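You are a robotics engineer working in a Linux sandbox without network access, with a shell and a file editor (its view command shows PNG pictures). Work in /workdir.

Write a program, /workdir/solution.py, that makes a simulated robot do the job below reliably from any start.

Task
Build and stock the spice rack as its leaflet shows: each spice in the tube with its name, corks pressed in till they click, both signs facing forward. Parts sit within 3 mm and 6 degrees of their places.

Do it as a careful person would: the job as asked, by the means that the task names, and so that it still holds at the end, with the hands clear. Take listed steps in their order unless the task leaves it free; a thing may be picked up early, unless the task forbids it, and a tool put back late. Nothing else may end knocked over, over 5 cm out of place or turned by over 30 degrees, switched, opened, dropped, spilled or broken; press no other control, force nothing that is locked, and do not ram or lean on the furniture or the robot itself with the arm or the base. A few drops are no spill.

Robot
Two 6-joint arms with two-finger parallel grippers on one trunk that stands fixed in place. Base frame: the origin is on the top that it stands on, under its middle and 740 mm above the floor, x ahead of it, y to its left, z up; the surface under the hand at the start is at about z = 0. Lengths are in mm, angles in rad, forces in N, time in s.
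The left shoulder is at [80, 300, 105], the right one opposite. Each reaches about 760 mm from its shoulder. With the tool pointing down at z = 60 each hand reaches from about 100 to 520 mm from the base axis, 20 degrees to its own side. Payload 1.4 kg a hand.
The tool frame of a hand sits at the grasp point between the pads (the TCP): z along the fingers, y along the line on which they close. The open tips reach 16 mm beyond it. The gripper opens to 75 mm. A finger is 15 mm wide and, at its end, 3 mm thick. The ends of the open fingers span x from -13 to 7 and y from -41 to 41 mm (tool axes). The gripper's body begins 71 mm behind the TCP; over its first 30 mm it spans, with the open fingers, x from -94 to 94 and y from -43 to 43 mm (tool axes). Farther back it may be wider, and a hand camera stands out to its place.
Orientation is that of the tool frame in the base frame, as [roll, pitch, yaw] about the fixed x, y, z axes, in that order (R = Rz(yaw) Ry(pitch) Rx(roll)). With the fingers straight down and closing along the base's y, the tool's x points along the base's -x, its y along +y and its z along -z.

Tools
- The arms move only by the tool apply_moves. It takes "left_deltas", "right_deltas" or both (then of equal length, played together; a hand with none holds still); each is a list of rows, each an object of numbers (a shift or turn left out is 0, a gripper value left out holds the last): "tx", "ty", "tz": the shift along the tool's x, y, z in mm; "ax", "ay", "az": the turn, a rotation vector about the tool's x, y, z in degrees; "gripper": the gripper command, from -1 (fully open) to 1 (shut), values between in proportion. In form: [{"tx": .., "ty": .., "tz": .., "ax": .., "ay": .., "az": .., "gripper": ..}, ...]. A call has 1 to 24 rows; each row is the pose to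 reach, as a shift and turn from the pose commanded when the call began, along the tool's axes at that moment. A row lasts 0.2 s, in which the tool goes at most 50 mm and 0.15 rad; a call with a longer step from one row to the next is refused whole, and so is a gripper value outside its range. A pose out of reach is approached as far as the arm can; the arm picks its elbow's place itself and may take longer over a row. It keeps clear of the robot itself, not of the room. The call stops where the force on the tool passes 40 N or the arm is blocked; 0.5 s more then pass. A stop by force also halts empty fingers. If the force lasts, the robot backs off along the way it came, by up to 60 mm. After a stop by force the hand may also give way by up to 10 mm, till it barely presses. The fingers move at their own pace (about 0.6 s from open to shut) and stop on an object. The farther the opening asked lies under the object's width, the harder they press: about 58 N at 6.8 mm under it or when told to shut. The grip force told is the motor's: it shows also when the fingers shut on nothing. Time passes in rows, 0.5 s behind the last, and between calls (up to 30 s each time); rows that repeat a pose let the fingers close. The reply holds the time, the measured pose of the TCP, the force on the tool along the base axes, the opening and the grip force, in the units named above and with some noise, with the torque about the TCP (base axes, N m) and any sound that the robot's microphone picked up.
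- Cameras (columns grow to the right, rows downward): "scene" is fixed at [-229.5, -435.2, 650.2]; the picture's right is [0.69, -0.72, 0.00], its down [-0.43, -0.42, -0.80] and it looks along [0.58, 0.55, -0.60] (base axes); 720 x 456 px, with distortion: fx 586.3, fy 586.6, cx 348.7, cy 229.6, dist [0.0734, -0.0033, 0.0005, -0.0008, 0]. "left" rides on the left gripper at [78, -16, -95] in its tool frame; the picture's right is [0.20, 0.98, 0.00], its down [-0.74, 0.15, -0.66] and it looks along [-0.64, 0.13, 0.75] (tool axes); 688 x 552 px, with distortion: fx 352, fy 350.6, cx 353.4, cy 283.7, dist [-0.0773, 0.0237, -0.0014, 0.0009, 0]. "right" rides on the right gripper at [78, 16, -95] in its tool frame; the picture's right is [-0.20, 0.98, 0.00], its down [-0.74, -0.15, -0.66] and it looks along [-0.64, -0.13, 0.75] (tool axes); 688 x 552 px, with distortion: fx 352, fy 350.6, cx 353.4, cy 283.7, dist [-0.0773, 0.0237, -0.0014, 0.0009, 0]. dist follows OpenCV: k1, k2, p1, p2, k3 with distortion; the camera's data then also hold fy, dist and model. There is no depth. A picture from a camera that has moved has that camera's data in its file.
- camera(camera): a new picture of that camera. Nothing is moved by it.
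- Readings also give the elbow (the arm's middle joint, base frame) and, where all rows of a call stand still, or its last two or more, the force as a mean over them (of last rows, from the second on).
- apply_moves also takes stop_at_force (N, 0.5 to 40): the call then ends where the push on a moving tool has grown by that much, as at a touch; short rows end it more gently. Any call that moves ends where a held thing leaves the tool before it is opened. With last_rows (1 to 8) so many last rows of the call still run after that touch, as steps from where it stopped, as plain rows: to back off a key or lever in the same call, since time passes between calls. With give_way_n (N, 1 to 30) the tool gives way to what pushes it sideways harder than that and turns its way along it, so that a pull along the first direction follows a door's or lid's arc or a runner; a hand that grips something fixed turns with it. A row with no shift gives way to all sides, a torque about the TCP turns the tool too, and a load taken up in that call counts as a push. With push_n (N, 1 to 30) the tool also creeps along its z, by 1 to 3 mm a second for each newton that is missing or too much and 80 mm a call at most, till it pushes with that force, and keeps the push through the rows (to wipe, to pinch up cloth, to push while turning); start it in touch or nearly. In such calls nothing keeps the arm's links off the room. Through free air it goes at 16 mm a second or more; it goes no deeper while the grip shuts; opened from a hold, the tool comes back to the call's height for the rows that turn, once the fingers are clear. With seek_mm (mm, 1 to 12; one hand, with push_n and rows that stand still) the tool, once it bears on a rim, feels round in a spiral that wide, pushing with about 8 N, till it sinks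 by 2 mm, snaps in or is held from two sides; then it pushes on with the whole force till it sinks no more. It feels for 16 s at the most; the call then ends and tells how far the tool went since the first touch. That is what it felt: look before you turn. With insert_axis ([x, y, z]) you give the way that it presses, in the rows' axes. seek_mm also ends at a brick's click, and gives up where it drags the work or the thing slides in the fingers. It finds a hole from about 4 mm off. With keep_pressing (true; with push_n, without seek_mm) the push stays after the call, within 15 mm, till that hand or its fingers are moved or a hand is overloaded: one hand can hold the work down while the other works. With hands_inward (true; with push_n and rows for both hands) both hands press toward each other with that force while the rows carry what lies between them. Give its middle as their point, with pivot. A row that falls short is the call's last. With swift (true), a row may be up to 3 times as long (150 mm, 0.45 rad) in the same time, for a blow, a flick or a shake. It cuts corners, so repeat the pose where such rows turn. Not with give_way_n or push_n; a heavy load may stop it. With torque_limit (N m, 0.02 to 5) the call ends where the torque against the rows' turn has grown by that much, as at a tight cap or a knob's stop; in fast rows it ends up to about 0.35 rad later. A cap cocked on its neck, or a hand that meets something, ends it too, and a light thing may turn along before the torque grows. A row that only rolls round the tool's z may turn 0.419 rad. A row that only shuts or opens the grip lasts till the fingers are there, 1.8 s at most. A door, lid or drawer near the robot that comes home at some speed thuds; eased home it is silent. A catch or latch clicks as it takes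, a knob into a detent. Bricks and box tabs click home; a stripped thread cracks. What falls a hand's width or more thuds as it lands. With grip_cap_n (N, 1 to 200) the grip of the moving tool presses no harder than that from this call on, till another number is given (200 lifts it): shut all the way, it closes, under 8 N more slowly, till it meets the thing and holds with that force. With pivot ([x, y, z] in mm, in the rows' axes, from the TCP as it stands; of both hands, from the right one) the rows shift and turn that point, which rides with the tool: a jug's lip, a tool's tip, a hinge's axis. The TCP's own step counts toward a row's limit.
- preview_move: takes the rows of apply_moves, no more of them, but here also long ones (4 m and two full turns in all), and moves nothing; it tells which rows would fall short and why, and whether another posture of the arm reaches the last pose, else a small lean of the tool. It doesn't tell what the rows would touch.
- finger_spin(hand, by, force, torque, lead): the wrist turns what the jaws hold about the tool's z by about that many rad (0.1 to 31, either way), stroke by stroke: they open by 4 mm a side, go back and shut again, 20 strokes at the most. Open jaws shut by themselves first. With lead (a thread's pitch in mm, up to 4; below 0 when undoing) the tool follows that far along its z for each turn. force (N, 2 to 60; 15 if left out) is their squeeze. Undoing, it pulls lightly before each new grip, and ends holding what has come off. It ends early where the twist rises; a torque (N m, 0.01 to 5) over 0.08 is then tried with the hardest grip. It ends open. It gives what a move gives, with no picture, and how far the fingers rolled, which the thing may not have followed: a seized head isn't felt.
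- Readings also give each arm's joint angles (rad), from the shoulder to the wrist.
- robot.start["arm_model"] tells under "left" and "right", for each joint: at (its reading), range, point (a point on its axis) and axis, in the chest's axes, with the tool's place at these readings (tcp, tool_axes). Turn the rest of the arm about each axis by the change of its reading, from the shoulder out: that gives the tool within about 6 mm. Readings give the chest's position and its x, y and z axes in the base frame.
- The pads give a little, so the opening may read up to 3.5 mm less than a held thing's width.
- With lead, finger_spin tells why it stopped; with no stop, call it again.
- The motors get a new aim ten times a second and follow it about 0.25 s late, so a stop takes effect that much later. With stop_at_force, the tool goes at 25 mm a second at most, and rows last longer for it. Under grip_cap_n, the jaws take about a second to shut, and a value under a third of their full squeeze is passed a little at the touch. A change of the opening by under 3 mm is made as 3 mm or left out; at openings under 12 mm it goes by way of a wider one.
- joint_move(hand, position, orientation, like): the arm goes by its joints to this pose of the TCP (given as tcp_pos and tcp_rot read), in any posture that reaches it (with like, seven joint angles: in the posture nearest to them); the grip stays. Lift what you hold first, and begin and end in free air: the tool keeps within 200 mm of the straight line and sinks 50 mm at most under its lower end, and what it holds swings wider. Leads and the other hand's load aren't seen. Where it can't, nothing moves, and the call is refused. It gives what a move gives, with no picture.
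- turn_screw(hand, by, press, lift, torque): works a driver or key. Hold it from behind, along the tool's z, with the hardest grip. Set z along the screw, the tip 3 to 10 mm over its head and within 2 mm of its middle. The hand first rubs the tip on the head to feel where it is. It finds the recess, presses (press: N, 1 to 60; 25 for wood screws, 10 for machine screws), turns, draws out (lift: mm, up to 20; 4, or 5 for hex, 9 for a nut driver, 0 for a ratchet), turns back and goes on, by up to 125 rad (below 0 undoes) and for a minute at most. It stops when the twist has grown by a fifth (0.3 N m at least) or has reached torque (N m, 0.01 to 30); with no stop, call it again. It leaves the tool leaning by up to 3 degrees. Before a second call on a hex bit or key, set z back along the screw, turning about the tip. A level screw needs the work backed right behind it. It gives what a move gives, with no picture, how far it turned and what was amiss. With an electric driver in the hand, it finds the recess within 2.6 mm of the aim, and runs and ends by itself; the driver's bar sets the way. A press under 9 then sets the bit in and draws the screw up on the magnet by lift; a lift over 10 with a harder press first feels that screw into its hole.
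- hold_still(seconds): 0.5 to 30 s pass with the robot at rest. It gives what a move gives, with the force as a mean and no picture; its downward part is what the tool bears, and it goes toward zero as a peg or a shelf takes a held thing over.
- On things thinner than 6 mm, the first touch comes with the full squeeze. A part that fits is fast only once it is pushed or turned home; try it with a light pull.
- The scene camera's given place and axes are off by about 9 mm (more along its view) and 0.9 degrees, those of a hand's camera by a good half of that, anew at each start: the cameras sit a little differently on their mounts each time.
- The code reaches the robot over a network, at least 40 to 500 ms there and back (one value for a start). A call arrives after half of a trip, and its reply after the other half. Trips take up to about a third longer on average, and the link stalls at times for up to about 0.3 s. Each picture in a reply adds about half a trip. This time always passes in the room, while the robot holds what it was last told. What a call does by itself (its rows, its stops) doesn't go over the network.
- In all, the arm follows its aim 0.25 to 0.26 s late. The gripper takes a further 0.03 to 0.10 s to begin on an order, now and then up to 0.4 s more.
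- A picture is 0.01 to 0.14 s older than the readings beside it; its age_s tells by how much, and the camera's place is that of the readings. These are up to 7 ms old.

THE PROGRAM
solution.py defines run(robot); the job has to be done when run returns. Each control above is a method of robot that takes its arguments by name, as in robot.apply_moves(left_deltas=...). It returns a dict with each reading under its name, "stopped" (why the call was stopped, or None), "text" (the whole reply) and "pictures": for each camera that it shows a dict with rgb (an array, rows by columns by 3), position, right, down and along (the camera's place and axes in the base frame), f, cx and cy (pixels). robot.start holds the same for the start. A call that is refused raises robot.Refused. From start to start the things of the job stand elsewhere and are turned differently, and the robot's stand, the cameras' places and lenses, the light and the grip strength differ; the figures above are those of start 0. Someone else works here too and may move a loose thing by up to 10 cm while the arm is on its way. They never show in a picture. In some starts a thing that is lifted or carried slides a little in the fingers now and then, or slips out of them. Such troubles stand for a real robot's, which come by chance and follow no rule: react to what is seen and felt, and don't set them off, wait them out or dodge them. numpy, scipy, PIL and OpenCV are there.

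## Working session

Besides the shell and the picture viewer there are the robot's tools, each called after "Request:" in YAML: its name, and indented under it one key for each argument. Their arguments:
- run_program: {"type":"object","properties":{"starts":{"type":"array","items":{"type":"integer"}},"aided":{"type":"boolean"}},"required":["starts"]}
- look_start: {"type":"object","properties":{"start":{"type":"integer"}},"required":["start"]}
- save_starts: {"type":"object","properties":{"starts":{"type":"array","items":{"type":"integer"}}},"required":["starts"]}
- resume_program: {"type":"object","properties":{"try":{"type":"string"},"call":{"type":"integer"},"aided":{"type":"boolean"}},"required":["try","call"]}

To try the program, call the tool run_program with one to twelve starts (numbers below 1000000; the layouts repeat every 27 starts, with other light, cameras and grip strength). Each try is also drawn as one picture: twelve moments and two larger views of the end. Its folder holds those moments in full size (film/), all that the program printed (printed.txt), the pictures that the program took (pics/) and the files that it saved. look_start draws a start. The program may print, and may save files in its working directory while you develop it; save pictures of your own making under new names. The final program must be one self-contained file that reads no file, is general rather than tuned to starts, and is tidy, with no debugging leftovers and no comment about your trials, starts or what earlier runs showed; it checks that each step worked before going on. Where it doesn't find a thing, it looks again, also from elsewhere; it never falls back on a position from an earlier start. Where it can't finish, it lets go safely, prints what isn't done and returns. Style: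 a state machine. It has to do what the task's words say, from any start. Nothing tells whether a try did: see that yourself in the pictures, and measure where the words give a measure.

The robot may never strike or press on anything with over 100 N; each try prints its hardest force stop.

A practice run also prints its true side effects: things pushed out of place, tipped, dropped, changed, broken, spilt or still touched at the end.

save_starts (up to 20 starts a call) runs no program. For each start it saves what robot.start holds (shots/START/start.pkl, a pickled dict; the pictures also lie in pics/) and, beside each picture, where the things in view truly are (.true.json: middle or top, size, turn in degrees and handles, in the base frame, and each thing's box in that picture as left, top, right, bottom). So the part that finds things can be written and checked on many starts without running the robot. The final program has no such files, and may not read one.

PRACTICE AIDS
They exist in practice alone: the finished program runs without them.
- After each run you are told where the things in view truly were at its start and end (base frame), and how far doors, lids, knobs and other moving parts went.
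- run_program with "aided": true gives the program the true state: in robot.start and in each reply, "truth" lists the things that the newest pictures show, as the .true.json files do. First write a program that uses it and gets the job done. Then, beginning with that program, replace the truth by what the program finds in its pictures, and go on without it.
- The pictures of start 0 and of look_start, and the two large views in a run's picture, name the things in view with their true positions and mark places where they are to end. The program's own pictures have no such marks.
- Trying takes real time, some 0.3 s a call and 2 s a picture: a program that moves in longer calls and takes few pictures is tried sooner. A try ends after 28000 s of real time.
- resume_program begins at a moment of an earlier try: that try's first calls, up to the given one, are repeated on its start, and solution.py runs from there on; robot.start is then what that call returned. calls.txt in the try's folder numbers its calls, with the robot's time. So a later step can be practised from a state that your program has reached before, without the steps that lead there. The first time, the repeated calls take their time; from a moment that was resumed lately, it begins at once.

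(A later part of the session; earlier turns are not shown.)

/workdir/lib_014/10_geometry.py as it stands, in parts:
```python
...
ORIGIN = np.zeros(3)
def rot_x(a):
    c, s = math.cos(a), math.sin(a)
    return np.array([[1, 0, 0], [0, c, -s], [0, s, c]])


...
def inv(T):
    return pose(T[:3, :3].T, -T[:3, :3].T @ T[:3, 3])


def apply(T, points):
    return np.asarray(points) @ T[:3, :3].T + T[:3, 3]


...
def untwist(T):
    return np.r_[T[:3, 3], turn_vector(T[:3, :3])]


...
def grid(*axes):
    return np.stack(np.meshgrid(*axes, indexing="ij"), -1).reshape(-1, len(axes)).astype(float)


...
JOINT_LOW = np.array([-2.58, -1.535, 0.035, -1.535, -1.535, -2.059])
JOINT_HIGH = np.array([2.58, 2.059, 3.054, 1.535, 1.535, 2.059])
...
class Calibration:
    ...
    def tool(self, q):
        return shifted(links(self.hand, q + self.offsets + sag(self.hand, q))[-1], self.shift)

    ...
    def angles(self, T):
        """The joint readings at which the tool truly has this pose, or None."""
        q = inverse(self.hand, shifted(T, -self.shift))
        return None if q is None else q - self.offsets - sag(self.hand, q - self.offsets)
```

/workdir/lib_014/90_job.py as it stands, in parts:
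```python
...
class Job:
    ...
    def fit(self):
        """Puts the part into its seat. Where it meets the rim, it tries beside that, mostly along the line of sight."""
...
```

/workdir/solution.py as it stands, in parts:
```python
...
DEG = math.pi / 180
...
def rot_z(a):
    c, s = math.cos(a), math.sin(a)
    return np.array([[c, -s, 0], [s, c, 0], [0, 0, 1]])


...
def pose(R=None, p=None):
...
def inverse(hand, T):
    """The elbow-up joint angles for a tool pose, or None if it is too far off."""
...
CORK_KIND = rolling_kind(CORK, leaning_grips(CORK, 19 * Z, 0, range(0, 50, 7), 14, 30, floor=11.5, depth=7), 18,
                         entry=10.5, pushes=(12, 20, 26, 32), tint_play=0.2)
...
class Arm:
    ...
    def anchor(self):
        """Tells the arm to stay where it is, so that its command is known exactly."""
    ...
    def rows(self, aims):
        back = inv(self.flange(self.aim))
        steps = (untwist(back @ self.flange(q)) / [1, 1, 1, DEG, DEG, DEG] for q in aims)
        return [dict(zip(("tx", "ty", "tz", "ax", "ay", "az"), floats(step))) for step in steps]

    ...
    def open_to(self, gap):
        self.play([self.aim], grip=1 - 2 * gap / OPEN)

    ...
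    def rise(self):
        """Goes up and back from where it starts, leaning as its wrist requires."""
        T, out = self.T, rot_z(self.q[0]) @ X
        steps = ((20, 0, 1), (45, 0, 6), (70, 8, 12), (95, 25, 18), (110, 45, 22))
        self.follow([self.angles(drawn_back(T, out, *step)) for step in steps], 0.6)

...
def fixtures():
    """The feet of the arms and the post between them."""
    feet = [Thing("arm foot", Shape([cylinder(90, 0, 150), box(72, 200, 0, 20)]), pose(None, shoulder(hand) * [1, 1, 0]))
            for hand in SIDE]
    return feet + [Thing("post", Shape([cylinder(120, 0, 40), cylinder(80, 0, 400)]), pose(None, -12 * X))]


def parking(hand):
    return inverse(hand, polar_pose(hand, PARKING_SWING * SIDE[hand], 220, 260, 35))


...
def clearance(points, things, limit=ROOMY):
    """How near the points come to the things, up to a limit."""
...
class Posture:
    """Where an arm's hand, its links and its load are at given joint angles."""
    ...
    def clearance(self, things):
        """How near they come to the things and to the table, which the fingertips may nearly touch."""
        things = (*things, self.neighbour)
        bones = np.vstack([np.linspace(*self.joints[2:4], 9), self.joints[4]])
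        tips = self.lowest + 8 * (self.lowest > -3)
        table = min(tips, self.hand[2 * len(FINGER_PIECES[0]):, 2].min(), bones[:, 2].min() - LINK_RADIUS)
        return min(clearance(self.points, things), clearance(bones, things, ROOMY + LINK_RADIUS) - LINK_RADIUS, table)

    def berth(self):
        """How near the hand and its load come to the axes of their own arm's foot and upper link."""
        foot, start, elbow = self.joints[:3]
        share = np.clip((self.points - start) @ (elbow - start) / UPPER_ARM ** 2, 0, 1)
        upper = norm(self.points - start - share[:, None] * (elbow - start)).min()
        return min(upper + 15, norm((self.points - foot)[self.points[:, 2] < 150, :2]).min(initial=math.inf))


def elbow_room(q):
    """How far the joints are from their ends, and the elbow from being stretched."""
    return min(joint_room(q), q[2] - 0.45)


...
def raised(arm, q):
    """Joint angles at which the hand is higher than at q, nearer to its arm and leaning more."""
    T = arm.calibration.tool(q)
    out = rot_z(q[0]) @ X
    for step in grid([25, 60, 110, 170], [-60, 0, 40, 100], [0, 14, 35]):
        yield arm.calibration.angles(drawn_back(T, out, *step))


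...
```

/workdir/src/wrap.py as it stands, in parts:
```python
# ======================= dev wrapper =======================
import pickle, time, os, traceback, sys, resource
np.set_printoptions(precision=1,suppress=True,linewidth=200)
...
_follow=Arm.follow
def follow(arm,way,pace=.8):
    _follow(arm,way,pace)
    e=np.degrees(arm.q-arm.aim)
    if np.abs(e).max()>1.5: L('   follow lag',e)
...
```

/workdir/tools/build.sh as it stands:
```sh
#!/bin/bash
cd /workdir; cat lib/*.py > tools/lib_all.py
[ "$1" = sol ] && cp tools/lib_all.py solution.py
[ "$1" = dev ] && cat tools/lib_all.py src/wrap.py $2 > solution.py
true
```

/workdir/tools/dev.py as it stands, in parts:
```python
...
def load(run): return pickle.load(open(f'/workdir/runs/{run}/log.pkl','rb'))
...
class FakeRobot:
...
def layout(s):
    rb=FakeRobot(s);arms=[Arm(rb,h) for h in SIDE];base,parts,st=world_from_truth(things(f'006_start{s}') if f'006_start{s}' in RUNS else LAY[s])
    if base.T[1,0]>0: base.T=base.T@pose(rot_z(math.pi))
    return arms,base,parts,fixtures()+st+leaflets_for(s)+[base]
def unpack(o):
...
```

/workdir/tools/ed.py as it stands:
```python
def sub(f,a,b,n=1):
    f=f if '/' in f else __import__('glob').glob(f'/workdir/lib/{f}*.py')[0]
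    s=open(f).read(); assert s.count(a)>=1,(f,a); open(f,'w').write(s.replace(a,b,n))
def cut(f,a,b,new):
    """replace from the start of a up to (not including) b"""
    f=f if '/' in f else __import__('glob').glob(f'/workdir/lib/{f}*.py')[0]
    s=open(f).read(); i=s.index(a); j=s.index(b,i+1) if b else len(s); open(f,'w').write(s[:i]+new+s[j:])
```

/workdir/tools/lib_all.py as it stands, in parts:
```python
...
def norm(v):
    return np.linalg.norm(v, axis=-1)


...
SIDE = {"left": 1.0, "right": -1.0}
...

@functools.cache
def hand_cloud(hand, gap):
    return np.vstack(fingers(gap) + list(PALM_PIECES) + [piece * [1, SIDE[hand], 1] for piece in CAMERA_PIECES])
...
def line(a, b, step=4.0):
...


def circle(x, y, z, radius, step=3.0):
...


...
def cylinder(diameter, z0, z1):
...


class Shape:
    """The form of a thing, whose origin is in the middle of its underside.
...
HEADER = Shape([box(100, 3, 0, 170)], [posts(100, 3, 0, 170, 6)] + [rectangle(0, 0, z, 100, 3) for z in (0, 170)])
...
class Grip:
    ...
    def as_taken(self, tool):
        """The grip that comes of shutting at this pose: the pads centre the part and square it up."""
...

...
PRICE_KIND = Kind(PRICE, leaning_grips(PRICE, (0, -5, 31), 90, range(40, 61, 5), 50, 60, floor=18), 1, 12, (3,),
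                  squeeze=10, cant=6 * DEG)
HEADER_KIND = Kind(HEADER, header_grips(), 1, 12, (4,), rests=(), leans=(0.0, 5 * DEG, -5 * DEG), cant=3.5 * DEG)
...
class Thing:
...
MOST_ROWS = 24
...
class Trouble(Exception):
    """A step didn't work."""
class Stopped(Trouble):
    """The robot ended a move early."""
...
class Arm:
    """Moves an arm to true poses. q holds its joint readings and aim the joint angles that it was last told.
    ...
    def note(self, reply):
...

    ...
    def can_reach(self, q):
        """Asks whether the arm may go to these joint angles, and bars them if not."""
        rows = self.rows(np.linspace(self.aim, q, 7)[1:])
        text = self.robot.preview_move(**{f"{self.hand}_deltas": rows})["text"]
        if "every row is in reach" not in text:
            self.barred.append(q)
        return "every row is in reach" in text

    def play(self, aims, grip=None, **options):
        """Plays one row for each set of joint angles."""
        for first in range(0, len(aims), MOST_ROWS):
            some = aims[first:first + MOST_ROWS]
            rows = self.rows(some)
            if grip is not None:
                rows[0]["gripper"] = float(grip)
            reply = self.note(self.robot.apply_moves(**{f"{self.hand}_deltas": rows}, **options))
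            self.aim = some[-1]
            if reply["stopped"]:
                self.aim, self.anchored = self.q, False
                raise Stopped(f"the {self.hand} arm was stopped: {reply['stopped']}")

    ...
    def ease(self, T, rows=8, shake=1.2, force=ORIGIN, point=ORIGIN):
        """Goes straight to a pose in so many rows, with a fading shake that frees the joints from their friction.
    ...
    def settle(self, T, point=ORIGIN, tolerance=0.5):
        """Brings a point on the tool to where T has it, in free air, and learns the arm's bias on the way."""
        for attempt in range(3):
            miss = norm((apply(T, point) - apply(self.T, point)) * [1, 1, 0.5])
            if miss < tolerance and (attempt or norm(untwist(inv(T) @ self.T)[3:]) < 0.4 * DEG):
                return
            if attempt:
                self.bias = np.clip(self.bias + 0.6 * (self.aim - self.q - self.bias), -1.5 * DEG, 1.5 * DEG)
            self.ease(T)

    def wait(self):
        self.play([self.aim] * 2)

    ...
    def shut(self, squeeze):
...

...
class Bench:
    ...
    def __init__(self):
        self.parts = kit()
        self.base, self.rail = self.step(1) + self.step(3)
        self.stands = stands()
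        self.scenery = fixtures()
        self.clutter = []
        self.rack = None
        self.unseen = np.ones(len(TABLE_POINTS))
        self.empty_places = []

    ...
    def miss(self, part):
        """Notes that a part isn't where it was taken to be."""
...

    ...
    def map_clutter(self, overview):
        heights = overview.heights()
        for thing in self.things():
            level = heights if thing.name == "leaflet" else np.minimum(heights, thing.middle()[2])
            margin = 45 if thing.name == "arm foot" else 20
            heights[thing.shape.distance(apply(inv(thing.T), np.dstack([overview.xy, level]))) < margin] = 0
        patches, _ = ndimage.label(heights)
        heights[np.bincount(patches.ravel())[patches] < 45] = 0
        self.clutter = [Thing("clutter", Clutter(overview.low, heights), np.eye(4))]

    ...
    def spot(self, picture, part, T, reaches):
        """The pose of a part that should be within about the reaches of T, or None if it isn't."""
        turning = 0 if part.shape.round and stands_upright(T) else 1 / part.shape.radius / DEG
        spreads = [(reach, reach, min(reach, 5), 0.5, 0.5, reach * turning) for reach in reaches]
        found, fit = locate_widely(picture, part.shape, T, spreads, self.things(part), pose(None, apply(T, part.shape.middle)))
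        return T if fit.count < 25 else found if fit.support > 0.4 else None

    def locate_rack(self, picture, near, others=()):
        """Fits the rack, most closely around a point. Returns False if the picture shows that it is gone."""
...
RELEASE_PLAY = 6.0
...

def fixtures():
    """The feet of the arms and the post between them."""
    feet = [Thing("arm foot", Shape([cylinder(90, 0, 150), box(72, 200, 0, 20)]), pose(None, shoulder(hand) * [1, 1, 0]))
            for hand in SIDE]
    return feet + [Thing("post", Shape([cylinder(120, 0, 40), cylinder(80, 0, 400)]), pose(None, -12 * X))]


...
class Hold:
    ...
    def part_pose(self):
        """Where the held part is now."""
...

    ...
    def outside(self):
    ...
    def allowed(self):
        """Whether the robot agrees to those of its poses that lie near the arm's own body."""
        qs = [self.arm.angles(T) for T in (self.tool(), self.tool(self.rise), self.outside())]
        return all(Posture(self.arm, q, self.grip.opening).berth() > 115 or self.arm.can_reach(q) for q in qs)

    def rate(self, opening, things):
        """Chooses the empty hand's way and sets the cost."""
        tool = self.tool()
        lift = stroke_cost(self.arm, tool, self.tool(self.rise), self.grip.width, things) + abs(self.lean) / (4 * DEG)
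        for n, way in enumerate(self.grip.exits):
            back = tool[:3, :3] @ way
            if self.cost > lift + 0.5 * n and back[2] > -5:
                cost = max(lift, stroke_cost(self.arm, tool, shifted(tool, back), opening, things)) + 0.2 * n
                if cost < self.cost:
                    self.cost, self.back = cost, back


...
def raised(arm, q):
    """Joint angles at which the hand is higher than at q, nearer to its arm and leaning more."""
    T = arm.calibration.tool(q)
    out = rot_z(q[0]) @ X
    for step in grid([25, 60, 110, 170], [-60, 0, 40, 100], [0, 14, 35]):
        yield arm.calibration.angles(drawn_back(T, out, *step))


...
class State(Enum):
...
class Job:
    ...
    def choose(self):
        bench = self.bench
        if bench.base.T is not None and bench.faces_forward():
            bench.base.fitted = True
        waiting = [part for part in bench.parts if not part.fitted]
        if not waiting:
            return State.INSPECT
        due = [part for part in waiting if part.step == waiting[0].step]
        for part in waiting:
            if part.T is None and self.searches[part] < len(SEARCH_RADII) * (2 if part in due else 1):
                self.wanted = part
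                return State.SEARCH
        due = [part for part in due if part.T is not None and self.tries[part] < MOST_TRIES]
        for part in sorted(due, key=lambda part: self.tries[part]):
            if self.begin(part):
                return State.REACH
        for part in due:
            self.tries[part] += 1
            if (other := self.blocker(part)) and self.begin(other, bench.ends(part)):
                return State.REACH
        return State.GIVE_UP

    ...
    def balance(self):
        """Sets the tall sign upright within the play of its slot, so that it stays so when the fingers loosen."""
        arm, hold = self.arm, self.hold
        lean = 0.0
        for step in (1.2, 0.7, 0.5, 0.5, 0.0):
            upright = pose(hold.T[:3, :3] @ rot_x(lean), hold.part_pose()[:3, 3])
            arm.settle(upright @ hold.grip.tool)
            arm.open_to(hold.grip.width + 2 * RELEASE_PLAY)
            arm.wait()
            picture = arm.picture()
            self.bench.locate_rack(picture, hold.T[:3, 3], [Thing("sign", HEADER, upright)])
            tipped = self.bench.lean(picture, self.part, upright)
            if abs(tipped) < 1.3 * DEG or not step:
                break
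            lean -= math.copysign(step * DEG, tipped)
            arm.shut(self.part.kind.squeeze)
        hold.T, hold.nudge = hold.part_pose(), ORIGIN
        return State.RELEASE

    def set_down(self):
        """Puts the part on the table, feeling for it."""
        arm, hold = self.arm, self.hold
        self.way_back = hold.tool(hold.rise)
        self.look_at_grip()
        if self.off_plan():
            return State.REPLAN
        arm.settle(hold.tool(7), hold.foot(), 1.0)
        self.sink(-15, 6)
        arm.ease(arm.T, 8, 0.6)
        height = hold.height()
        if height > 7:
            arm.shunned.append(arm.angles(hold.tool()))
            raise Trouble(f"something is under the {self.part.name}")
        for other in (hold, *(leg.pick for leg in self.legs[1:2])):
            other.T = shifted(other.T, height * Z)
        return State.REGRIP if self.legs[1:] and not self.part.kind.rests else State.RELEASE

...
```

View /workdir/view/a.png

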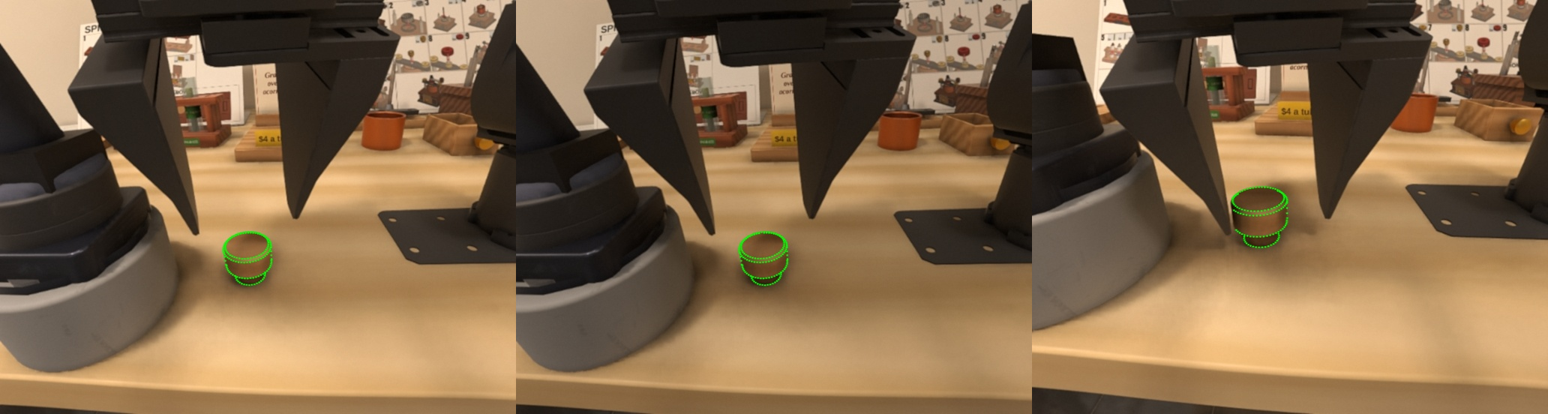

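```bash
cd /workdir && cat > src/probe18.py <<'E'

def HOOK(job):
    rng=np.random.default_rng(int(os.getcwd().split('start')[-1]))
    for arm in job.arms:
        arm.rise();arm.anchor();arm.follow([parking(arm.hand)])
    fx=fixtures();out=[]
    for arm in job.arms:
        arm.open_to(48)
        for target in (fx[2],fx[1 if arm.hand=='left' else 0]):
            n=0
            while n<(90 if target is fx[2] else 40):
                a=rng.uniform(0,6.3);r=rng.uniform(60,170)
                T=pose(rot_z(rng.uniform(0,6.3)),target.T[:3,3]+[r*math.cos(a),r*math.sin(a),rng.choice([0,0,30,80])])@CORK_KIND.grips[rng.integers(8)].tool
                q=inverse(arm.hand,T)
                if q is None or elbow_room(q)<2*DEG or T[0,3]<-20: continue
                P=Posture(arm,q,48)
                c=clearance(P.points,[target],60)
                if P.berth()<115 or not -22<c<35 or P.clearance([t for t in fx if t is not target])<5: continue
                n+=1
                via=next((v for v in raised(arm,q) if v is not None),q)
                t1=job.arms[0].robot.preview_move(**{arm.hand+'_deltas':arm.rows(np.linspace(arm.aim,q,7)[1:])})['text']
                out.append((arm.hand,target.name,q,c,t1))
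    pickle.dump(out,open('probe.pkl','wb'))
    raise SystemExit
E
sed -i 's/^    if .HOOK. in globals(): HOOK(job)/    if "HOOK" in globals():\n        try: HOOK(job)\n        except SystemExit: return/' src/wrap.py && tools/build.sh dev src/probe18.py && tail -32 solution.py | head -14
```

```text
    robot=Rec(robot);job=Job(robot)
    if "HOOK" in globals():
        try: HOOK(job)
        except SystemExit: return
    try: job.run()
    except Abort as e: print('ABORT',e)
    for a in job.arms: flush_marks(a)
    L('END t%d r%d cpu%d mem%d calls%d'%(ST['t'],time.time()-t00,time.process_time(),resource.getrusage(0).ru_maxrss/1024,NC[0]))

def HOOK(job):
    rng=np.random.default_rng(int(os.getcwd().split('start')[-1]))
    for arm in job.arms:
        arm.rise();arm.anchor();arm.follow([parking(arm.hand)])
    fx=fixtures();out=[]
```

Request:
run_program:
  starts: [0,1]
  aided: true

```text
start 0: the program ran to its end; ended at 102 s after 268 calls; force stops 0; side effects: none; picture: runs/018_start0/film.png
truly, at the start (base frame, mm): rack base middle [405.0, 62.0, 11.0], turned -81.0 degrees; top rail middle [188.0, 114.0, 6.0], turned 159.0 degrees; rack upright middle [339.0, -115.0, 42.0], turned -82.0 degrees; rack upright middle [346.0, -171.0, 42.0], turned -82.0 degrees; red-labelled tube middle [369.0, 361.0, 53.0], turned 61.0 degrees; long cinnamon bark middle [436.0, 243.0, 45.0], turned -89.0 degrees; blue-labelled tube middle [435.0, 303.0, 58.0], turned -89.0 degrees; vanilla pod bundle middle [346.0, 242.0, 47.0], turned -89.0 degrees; green-labelled tube middle [124.0, 221.0, 53.0], turned -127.0 degrees; lemongrass stalk middle [256.0, 241.0, 47.0], turned -89.0 degrees; header sign middle [416.0, -133.0, 90.0], turned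 -82.0 degrees; price sign middle [276.0, -152.0, 23.0], turned -82.0 degrees; cork stopper middle [218.0, -3.0, 13.0], turned -83.0 degrees; cork stopper middle [133.0, -118.0, 13.0], turned -126.0 degrees; cork stopper middle [144.0, -56.0, 13.0], turned -90.0 degrees; iron bridge middle [410.0, -315.0, 27.0], turned -90.0 degrees
truly, at the end (base frame, mm): rack base middle [405.0, 62.0, 11.0], turned -81.0 degrees; top rail middle [188.0, 114.0, 6.0], turned 159.0 degrees; rack upright middle [339.0, -115.0, 42.0], turned -82.0 degrees; rack upright middle [346.0, -171.0, 42.0], turned -82.0 degrees; red-labelled tube middle [369.0, 361.0, 53.0], turned 61.0 degrees; long cinnamon bark middle [436.0, 243.0, 45.0], turned -89.0 degrees; blue-labelled tube middle [435.0, 303.0, 58.0], turned -89.0 degrees; vanilla pod bundle middle [346.0, 242.0, 47.0], turned -89.0 degrees; green-labelled tube middle [124.0, 221.0, 53.0], turned -127.0 degrees; lemongrass stalk middle [256.0, 241.0, 47.0], turned -89.0 degrees; header sign middle [416.0, -133.0, 90.0], turned -82.0 degrees; price sign middle [276.0, -152.0, 23.0], turned -82.0 degrees; cork stopper middle [133.0, -118.0, 13.0], turned -126.0 degrees; napkin middle [128.0, 517.0, 17.0], its own corners [[145.0, 559.0, 1.0], [205.0, 531.0, 13.0], [173.0, 482.0, 10.0], [17.0, 543.0, 1.0]], 30% lying open; catch drawer middle [265.0, -375.0, 20.0], turned -90.0 degrees; walnut mill box middle [402.0, -510.0, 67.0], turned -90.0 degrees

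start 1: the program ran to its end; ended at 120 s after 268 calls; force stops 0; side effects: none; picture: runs/018_start1/film.png
truly, at the start (base frame, mm): rack base middle [396.0, 180.0, 11.0], turned -78.0 degrees; top rail middle [166.0, 106.0, 6.0], turned 170.0 degrees; rack upright middle [360.0, -10.0, 42.0], turned -78.0 degrees; rack upright middle [372.0, -65.0, 42.0], turned -78.0 degrees; red-labelled tube middle [137.0, 399.0, 53.0], turned -97.0 degrees; long cinnamon bark middle [427.0, 349.0, 45.0], turned -90.0 degrees; blue-labelled tube middle [381.0, 463.0, 53.0], turned 5.0 degrees; vanilla pod bundle middle [337.0, 349.0, 47.0], turned -90.0 degrees; lemongrass stalk middle [247.0, 349.0, 47.0], turned -90.0 degrees; header sign middle [438.0, -22.0, 90.0], turned -78.0 degrees; price sign middle [301.0, -52.0, 23.0], turned -78.0 degrees; cork stopper middle [180.0, -38.0, 13.0], turned -60.0 degrees; cork stopper middle [231.0, -95.0, 13.0], turned 14.0 degrees; cork stopper middle [148.0, -173.0, 13.0], turned 99.0 degrees; burr spindle middle [465.0, -250.0, 64.0], turned -90.0 degrees; iron bridge middle [410.0, -215.0, 27.0], turned -90.0 degrees
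truly, at the end (base frame, mm): rack base middle [396.0, 180.0, 11.0], turned -78.0 degrees; top rail middle [166.0, 106.0, 6.0], turned 170.0 degrees; rack upright middle [360.0, -10.0, 42.0], turned -78.0 degrees; rack upright middle [372.0, -65.0, 42.0], turned -78.0 degrees; red-labelled tube middle [137.0, 399.0, 53.0], turned -97.0 degrees; long cinnamon bark middle [427.0, 349.0, 45.0], turned -90.0 degrees; blue-labelled tube middle [381.0, 463.0, 53.0], turned 5.0 degrees; vanilla pod bundle middle [337.0, 349.0, 47.0], turned -90.0 degrees; green-labelled tube middle [293.0, 203.0, 53.0], turned 147.0 degrees; lemongrass stalk middle [247.0, 349.0, 47.0], turned -90.0 degrees; header sign middle [438.0, -22.0, 90.0], turned -78.0 degrees; price sign middle [301.0, -52.0, 23.0], turned -78.0 degrees; cork stopper middle [148.0, -173.0, 13.0], turned 99.0 degrees; filling stand middle [337.0, 380.0, 9.0], turned -90.0 degrees; napkin middle [128.0, 617.0, 17.0], its own corners [[145.0, 659.0, 1.0], [205.0, 631.0, 13.0], [173.0, 582.0, 10.0], [17.0, 643.0, 1.0]], 30% lying open; walnut mill box middle [402.0, -410.0, 67.0], turned -90.0 degrees
```

```bash
cd /workdir && tools/py - <<'E'
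from dev import *
import re
from collections import Counter
D=sum((pickle.load(open(f'/workdir/runs/018_start{s}/probe.pkl','rb')) for s in (0,1)),[])
C=Counter(re.sub(r'-?\d+(\.\d+)?','N',d[4]) for d in D)
for k,v in C.most_common(7): print(v,k[:520])
print([d[4] for d in D if 'every row' not in d[4]][:2])
for nm in ('post','arm foot'):
    for lo in range(-22,35,6):
        S=[d for d in D if d[1]==nm and lo<=d[3]<lo+6]
        print(nm,lo,len(S),'ok',sum('every row' in d[4] for d in S))
E
```

```text
276 every row is in reach
34 left hand would fall short: row N (row N: joint N at its end (N is at the shoulder); short by N mm and N rad; another posture of the arm reaches the last pose)
30 left hand would fall short: row N (row N: the arm would meet the robot's body; short by N mm and N rad; no clear posture reaches the last pose from here; it does with the tool turned by [N, N, N] rad about the base axes)
29 right hand would fall short: row N (row N: joint N at its end (N is at the shoulder); short by N mm and N rad; another posture of the arm reaches the last pose)
27 right hand would fall short: row N (row N: the arm would meet the robot's body; short by N mm and N rad; no clear posture reaches the last pose from here; it does with the tool turned by [N, N, N] rad about the base axes)
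21 right hand would fall short: row N (row N: the arm would meet the robot's body; short by N mm and N rad; no clear posture reaches the last pose from here)
18 left hand would fall short: row N, N (row N: joint N at its end (N is at the shoulder); short by N mm and N rad; another posture of the arm reaches the last pose)
['left hand would fall short: row 5, 6 (row 5: joint 6 at its end (1 is at the shoulder); short by 51.0 mm and 3.002 rad; another posture of the arm reaches the last pose)', 'left hand would fall short: row 6 (row 6: joint 6 at its end (1 is at the shoulder); short by 60.0 mm and 3.159 rad; another posture of the arm reaches the last pose)']
post -22 45 ok 12
post -16 55 ok 12
post -10 55 ok 21
post -4 34 ok 13
post 2 32 ok 18
post 8 40 ok 29
post 14 20 ok 12
post 20 33 ok 21
post 26 31 ok 27
post 32 15 ok 8
arm foot -22 0 ok 0
arm foot -16 1 ok 0
arm foot -10 0 ok 0
arm foot -4 3 ok 0
arm foot 2 9 ok 3
arm foot 8 12 ok 8
arm foot 14 17 ok 15
arm foot 20 30 ok 23
arm foot 26 62 ok 39
arm foot 32 26 ok 15
```

```bash
cd /workdir && tools/py - <<'E'
from dev import *
import re
from collections import Counter
D=sum((pickle.load(open(f'/workdir/runs/018_start{s}/probe.pkl','rb')) for s in (0,1)),[])
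C=Counter(re.sub(r'-?\d+(\.\d+)?','N',d[4]).split('hand would fall short: ')[-1].split('short by')[0]+' || '+re.sub(r'-?\d+(\.\d+)?','N',d[4]).split('rad;')[-1][:60] for d in D)
for k,v in C.most_common(20): print(v,k[:220])
arms={h:Arm(FakeRobot(0),h) for h in SIDE}
rows=[]
for h,nm,q,c,t in D:
    ok='every row' in t or 'another posture of the arm reaches' in t
    rows.append((h,nm,q,c,ok))
for nm in ('post','arm foot'):
    print(nm,[(lo,len(S),sum(d[4] for d in S)) for lo in range(-22,35,6) for S in [[d for d in rows if d[1]==nm and lo<=d[3]<lo+6]]])
pickle.dump(rows,open('/workdir/view/probe18.pkl','wb'))
import matplotlib
E
tools/py - <<'E'
from dev import *
rows=pickle.load(open('/workdir/view/probe18.pkl','rb'))
im=np.full((600,1200,3),255,np.uint8)
arms={h:Arm(FakeRobot(0),h) for h in SIDE}
# free space seen by OK poses, in (x,z) and (y,z) slices and top view
for h,nm,q,c,ok in rows:
    if nm=='post' and ok:
        P=Posture(arms[h],q,48).points
        for x,y,z in P:
            r=math.hypot(x+12,y)
            if r<130 and z<280: cv2.circle(im,(int(r*2),int(590-z*2)),1,(0,120,0),-1)
            for k,(a,b) in enumerate(((0,45),(45,100),(100,160),(160,260))):
                if a<=z<b and r<120: cv2.circle(im,(int(450+300*(k%2)-y*1.2),int(150+300*(k//2)-x*1.2)),1,(0,120,0),-1)
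for k in range(4): cv2.circle(im,(450+300*(k%2),int(150+300*(k//2)+14.4)),72 if k==0 else 48,(255,0,0),1)
for r in range(0,130,20): cv2.line(im,(r*2,0),(r*2,600),(200,200,200),1)
for z in range(0,280,50): cv2.line(im,(0,590-2*z),(260,590-2*z),(200,200,200),1)
Image.fromarray(im[:,:950]).save('/workdir/view/a.png')
E
```

```text
276 every row is in reach || every row is in reach
63 row N (row N: joint N at its end (N is at the shoulder);  ||  another posture of the arm reaches the last pose)
57 row N (row N: the arm would meet the robot's body;  ||  no clear posture reaches the last pose from here; it does w
36 row N, N (row N: joint N at its end (N is at the shoulder);  ||  another posture of the arm reaches the last pose)
33 row N (row N: the arm would meet the robot's body;  ||  no clear posture reaches the last pose from here)
15 row N (row N: the arm would meet the robot's body;  ||  another posture of the arm reaches the last pose)
8 row N, N (row N: joint N at its end (N is at the shoulder);  ||  no clear posture reaches the last pose from here)
8 row N (row N: joint N at its end (N is at the shoulder);  ||  no clear posture reaches the last pose from here; it does w
7 row N, N (row N: joint N, N at its end (N is at the shoulder);  ||  another posture of the arm reaches the last pose)
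6 row N, N (row N: joint N at its end (N is at the shoulder);  ||  no clear posture reaches the last pose from here; it does w
4 row N, N (row N: joint N, N at its end (N is at the shoulder);  ||  no clear posture reaches the last pose from here; it does w
4 row N (row N: joint N, N at its end (N is at the shoulder);  ||  another posture of the arm reaches the last pose)
1 row N, N, N (row N: joint N at its end (N is at the shoulder);  ||  no clear posture reaches the last pose from here; it does w
1 row N (row N: the arm would meet the other arm;  ||  no clear posture reaches the last pose from here; it does w
1 row N, N (row N: joint N, N at its end (N is at the shoulder);  ||  no clear posture reaches the last pose from here)
post [(-22, 45, 16), (-16, 55, 18), (-10, 55, 36), (-4, 34, 20), (2, 32, 28), (8, 40, 38), (14, 20, 19), (20, 33, 33), (26, 31, 31), (32, 15, 15)]
arm foot [(-22, 0, 0), (-16, 1, 0), (-10, 0, 0), (-4, 3, 0), (2, 9, 5), (8, 12, 8), (14, 17, 16), (20, 30, 30), (26, 62, 62), (32, 26, 26)]Traceback (most recent call last):
  File "<stdin>", line 15, in <module>
ModuleNotFoundError: No module named 'matplotlib'
```

View /workdir/view/a.png

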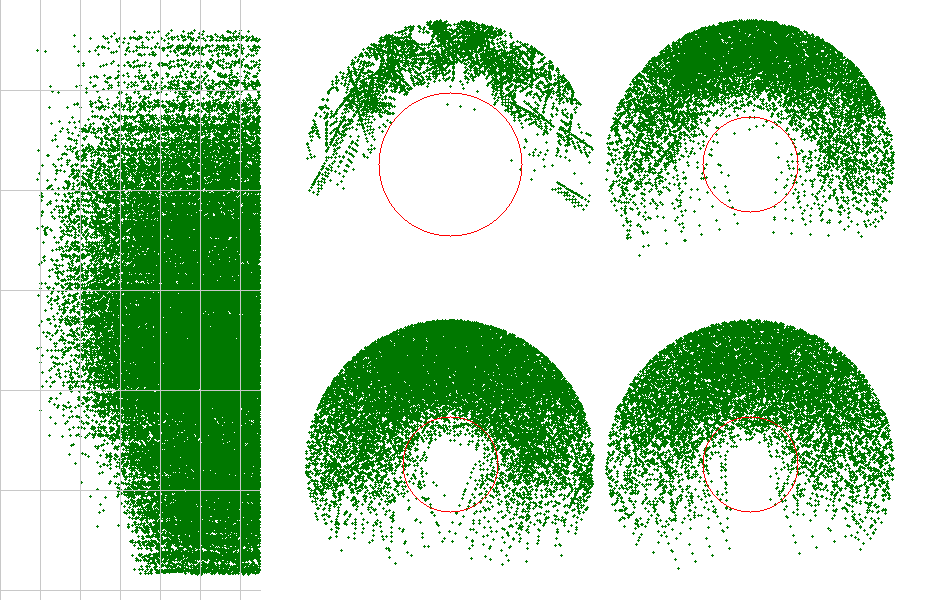

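```bash
cd /workdir && tools/py - <<'E'
from dev import *
rows=pickle.load(open('/workdir/view/probe18.pkl','rb'))
arms={h:Arm(FakeRobot(0),h) for h in SIDE}
R=[r for r in rows if r[1]=='post'];ok=np.array([r[4] for r in R])
best=[]
for gap in (48,75):
  Ps=[Posture(arms[h],q,gap).points for h,nm,q,c,o in R]
  for x0 in (-12,-6,0):
   for z1 in (40,50,60,70,85,100):
    for r1 in (55,60,65,70,75):
      for r2 in (15,25,32,40):
        sh=Shape([cylinder(2*r1,0,z1),cylinder(2*r2,0,400)]) if 0 else None
        c=[]
        for P in Ps:
            r=np.hypot(P[:,0]-x0,P[:,1]);a=np.stack([r-r1,P[:,2]-z1],1)
            c.append(min((norm(np.maximum(a,0))+np.minimum(a.max(1),0)).min(),(r-r2).min()))
        c=np.array(c);th=c[~ok].max()
        best.append((int((c[ok]<th).sum()),gap,x0,z1,r1,r2,round(th,1)))
best.sort();print(best[:12],ok.sum())
E
```

```text
[(95, 75, -12, 50, 65, 40, np.float64(-4.1)), (99, 75, -12, 60, 65, 40, np.float64(-4.4)), (100, 75, -12, 60, 55, 32, np.float64(3.6)), (100, 75, -12, 60, 60, 40, np.float64(-2.5)), (101, 75, -12, 40, 55, 25, np.float64(10.6)), (102, 75, -12, 50, 70, 40, np.float64(-4.1)), (102, 75, -12, 100, 75, 15, np.float64(-9.9)), (103, 75, -12, 50, 55, 32, np.float64(5.5)), (103, 75, -12, 70, 60, 40, np.float64(-2.5)), (104, 75, -12, 50, 60, 32, np.float64(3.6)), (104, 75, -12, 70, 65, 40, np.float64(-4.4)), (105, 75, -12, 85, 60, 40, np.float64(-4.4))] 254
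```

```bash
cd /workdir && grep -rhoa "[^.;]\{0,80\}f[ae]lls\? short[^\"]\{0,260\}" runs/*/printed.txt runs/*/trace.txt runs/*/log.pkl 2>/dev/null | grep -av "would fall\|TROUBLE\|arm fell short" | cut -c1-360 | head -5; grep -rla "short" runs/*/log.pkl runs/*/printed.txt | head
```

```text
runs/004_start0/log.pkl
runs/010_start23/log.pkl
runs/004_start0/printed.txt
runs/010_start23/printed.txt
runs/014_start46/printed.txt
runs/017_start46/printed.txt
```

```bash
cd /workdir && grep -a "short" runs/010_start23/printed.txt runs/004_start0/printed.txt | cut -c1-500 | head -5; strings -n 20 runs/010_start23/log.pkl | grep -a "short" | cut -c1-600 | head -4;  strings -n 20 runs/004_start0/log.pkl | grep -a "short" | cut -c1-500 | head -3
```

```text
runs/010_start23/printed.txt:dict_keys(['stopped', 'text', 'left hand would fall short', 'pictures'])
runs/004_start0/printed.txt:left hand out of reach, approached as far as the arm can: row 2 (row 2: joint 4 at its end (1 is at the shoulder); short by 10.0 mm and 0.0 rad)
runs/004_start0/printed.txt:right hand out of reach, approached as far as the arm can: row 2 (row 2: joint 4 at its end (1 is at the shoulder); short by 15.0 mm and 0.0 rad)bash: strings: command not found
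bash: strings: command not found
```

```bash
cd /workdir
tools/py - <<'E'
from ed import *
cut('70','        rows = self.rows(np.linspace(self.aim, q, 7)[1:])','    def play(','''        rows = self.rows(np.linspace(self.aim, q, 7)[1:])
        refused = "no clear posture" in self.robot.preview_move(**{f"{self.hand}_deltas": rows})["text"]
        if refused:
            self.barred.append(q)
        return not refused

''')
cut('70','        for first in range(0, len(aims), MOST_ROWS):','    def follow(','''        aims = np.clip(aims, JOINT_LOW, JOINT_HIGH)
        for first in range(0, len(aims), MOST_ROWS):
            some = aims[first:first + MOST_ROWS]
            rows = self.rows(some)
            if grip is not None:
                rows[0]["gripper"] = float(grip)
            reply = self.note(self.robot.apply_moves(**{f"{self.hand}_deltas": rows}, **options))
            self.aim = some[-1]
            fell_short = "short by" in reply["text"]
            if fell_short:
                self.barred.append(aims[-1])
            if fell_short or reply["stopped"]:
                self.aim, self.anchored = self.q, False
                raise Stopped(f"the {self.hand} arm didn't get through: {reply['stopped'] or 'it fell short'}")

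''')
cut('70','        for attempt in range(3):\n            miss','    def wait(','''        def miss():
            return norm((apply(T, point) - apply(self.T, point)) * [1, 1, 0.5])

        for attempt in range(3):
            if miss() < tolerance and (attempt or norm(untwist(inv(T) @ self.T)[3:]) < 0.4 * DEG):
                return
            if attempt:
                self.bias = np.clip(self.bias + 0.6 * (self.aim - self.q - self.bias), -1.5 * DEG, 1.5 * DEG)
            self.ease(T)
        if miss() > 4:
            self.shunned.append(self.q)
            self.bias = np.zeros(6)
            raise Trouble(f"something is in the {self.hand} arm's way")

''')
sub('80','def fixtures():','@functools.cache\ndef fixtures():')
sub('80','''    return feet + [Thing("post", Shape([cylinder(120, 0, 40), cylinder(80, 0, 400)]), pose(None, -12 * X))]''',
'''    return (*feet, Thing("post", Shape([cylinder(124, 0, 55), cylinder(80, 0, 400)]), pose(None, -12 * X)))''')
sub('75','self.scenery = fixtures()','self.scenery = list(fixtures())')
cut('80','''        """Whether the robot agrees to those''','    def rate(','''        """Whether the robot agrees to those of its poses that lie near its own body."""
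        poses = (self.tool(), self.tool(self.rise), self.outside())
        postures = [Posture(self.arm, self.arm.angles(T), self.grip.opening) for T in poses]
        return all(self.arm.can_reach(p.q) for p in postures if p.berth() < 115 or clearance(p.hand, fixtures()) < 20)

''')
sub('80','grid([25, 60, 110, 170], [-60, 0, 40, 100], [0, 14, 35])','grid([25, 60, 110, 170], [-60, 0, 22, 45, 100], [0, 14, 35])')
sub('60','''                  squeeze=10, cant=6 * DEG)''','''                  squeeze=10, rests=(), cant=6 * DEG)''')
sub('75','''(reach, reach, min(reach, 5), 0.5, 0.5, reach * turning)''','''(reach, reach, min(reach, 2.5), 0.5, 0.5, reach * turning)''')
sub('75','''        return T if fit.count < 25 else found if fit.support > 0.4 else None''','''        return T if fit.count < 25 else found if fit.support > 0.4 and abs(found[2, 3] - T[2, 3]) < 10 else None''')
cut('90','''        """Sets the tall sign upright''','    def set_down(','''        """Leaves the tall sign leaning just a little on the front wall of its slot, with its foot against that wall."""
        arm, hold = self.arm, self.hold
        standing, lean = pose(hold.T[:3, :3], hold.part_pose()[:3, 3]), 0.6 * DEG
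        for attempts_left in range(4, -1, -1):
            arm.ease(standing @ pose(rot_x(lean), (0, -2, 1)) @ hold.grip.tool, 8, 0.9)
            arm.open_to(hold.grip.width + 2 * RELEASE_PLAY)
            arm.wait()
            picture = arm.picture()
            self.bench.locate_rack(picture, hold.T[:3, 3], [Thing("sign", HEADER, standing)])
            tipped = self.bench.lean(picture, self.part, standing)
            if abs(tipped) < 1.4 * DEG or not attempts_left:
                break
            lean += 0.6 * DEG if tipped < 0 else -0.35 * DEG
            arm.shut(self.part.kind.squeeze)
            hold.grip = hold.grip.as_taken(inv(standing) @ arm.T)
        hold.T, hold.nudge = hold.part_pose(), ORIGIN
        return State.RELEASE

''')
sub('90','''                return State.REACH
        return State.GIVE_UP
''','''                return State.REACH
        for part in due:
            if part is not bench.base:
                bench.miss(part)
        return State.CHOOSE if due else State.GIVE_UP
''')
E
sed -i "s/^            if n=='preview_move'.*/            if 'short by' in o.get('text','') and (n!='preview_move' or 'no clear' in o['text']): L('   short',n,NC[0],re.search('.{0,60}short by.{0,60}',o['text'])[0])/; s/^import pickle, time/import re, pickle, time/" src/wrap.py
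sed -i "s/^after(Job,'press'.*/&\nafter(Arm,'open_to',lambda a,r,g:sys._getframe(2).f_code.co_name=='balance' and L('   balanced',rel(sys._getframe(2).f_locals['self'])))/" src/wrap.py
sed -i 's/fixtures()+st/list(fixtures())+st/' tools/dev.py; sed -n 1,94p lib/10_geometry.py | grep -n "^def \|^import\|^from" | cut -c1-100 | tr '\n' ';'; cat tools/plans.py | head -40
```

```text
8:import contextlib;9:import copy;10:import functools;11:import heapq;12:import itertools;13:import math;14:from collections import Counter;15:from dataclasses import dataclass, replace;16:from enum import Enum, auto;18:import cv2;19:import numpy as np;20:from scipy import ndimage;21:from scipy.spatial import ConvexHull, cKDTree;22:from scipy.spatial.transform import Rotation;33:def rot_x(a):;38:def rot_y(a):;43:def rot_z(a):;48:def turn(vector):;52:def turn_vector(R):;56:def pose(R=None, p=None):;65:def inv(T):;69:def apply(T, points):;73:def shifted(T, by):;77:def twist(v):;82:def untwist(T):;86:def slid(T, v):;91:def between(A, B, share):;from dev import *
def tl(h): return '%s%d'%(h.arm.hand[0],round(math.degrees(math.acos(-h.tool()[2,2]))))
for s in map(int,sys.argv[1:]):
    arms,P,B,tr=layout2(s);o='';t0=time.time();base=B.base
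    if base.T[1,0]>0: base.T=base.T@pose(rot_z(math.pi))
    for p in B.parts[1:]:
        goal=shifted(base.T@p.seat,p.kind.drop*Z)
        if p.T is None: p.T=base.T@p.seat;continue
        for oth in (B.obstacles(p),B.things(p)):
            t1=time.time()
            a=Site(p,p.T,oth);b=Site(p,goal,[t for t in oth if t is not p.host or t.kind is not TUBE_KIND],p.kind.entry-p.kind.drop+HOVER)
            legs=plan_trip(arms,p,a,b,oth)
            if not legs: o+=' %s:NONE(%d,%d;%d,%d)'%(p.name[:5],*p.T[:2,3],*(sum(h.cost<1e9 for h in x.holds.values()) for x in (a,b)));continue
            elif len(legs)>1 or legs[0].cost>(8 if p.step==7 else 6): o+=' %s:'%p.name[:5]+'+'.join('%s(%.1f,%.1f)'%(tl(l.pick),l.pick.cost,l.place.cost) for l in legs)+'[%.0fs]'%(time.time()-t1)
            break
        p.T=base.T@p.seat
    print(s,'%.0fs'%(time.time()-t0),o,flush=True)
```

```bash
cd /workdir && tools/build.sh dev && python -c "import ast;ast.parse(open('solution.py').read())" && tools/py tools/plans.py 18 20 22 && (nohup sh -c 'for i in $(seq 200); do free -m | awk "/Mem/{print \$7}" ; sleep 10; done' > view/mem.log 2>&1 &)
```

```text
Traceback (most recent call last):
  File "/workdir/tools/plans.py", line 4, in <module>
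    arms,P,B,tr=layout2(s);o='';t0=time.time();base=B.base
                ~~~~~~~^^^
  File "/workdir/tools/dev.py", line 145, in layout2
    arms,P,B,tr=surveyed(s);f=f'/workdir/view/cl{s}.pkl'
                ~~~~~~~~^^^
  File "/workdir/tools/dev.py", line 134, in surveyed
    arms,P,B,tr,pts=pickle.load(open(f'/workdir/view/sv{s}.pkl','rb'));fat(P)
                                ~~~~^^^^^^^^^^^^^^^^^^^^^^^^^^^^^^^^^
FileNotFoundError: [Errno 2] No such file or directory: '/workdir/view/sv18.pkl'
```

```bash
cd /workdir && ls view/sv*.pkl | tr '\n' ' '; tools/py tools/plans.py 19; (nohup sh -c 'for i in $(seq 200); do free -m | awk "/Mem/{print \$7}" ; sleep 10; done' > view/mem.log 2>&1 &)
```

```text
view/sv0.pkl view/sv1.pkl view/sv10.pkl view/sv11.pkl view/sv12.pkl view/sv13.pkl view/sv14.pkl view/sv15.pkl view/sv16.pkl view/sv19.pkl view/sv2.pkl view/sv21.pkl view/sv23.pkl view/sv3.pkl view/sv4.pkl view/sv5.pkl view/sv6.pkl view/sv7.pkl view/sv8.pkl view/sv9.pkl 19 15s  top r:l35(6.1,0.6)[0s]
```

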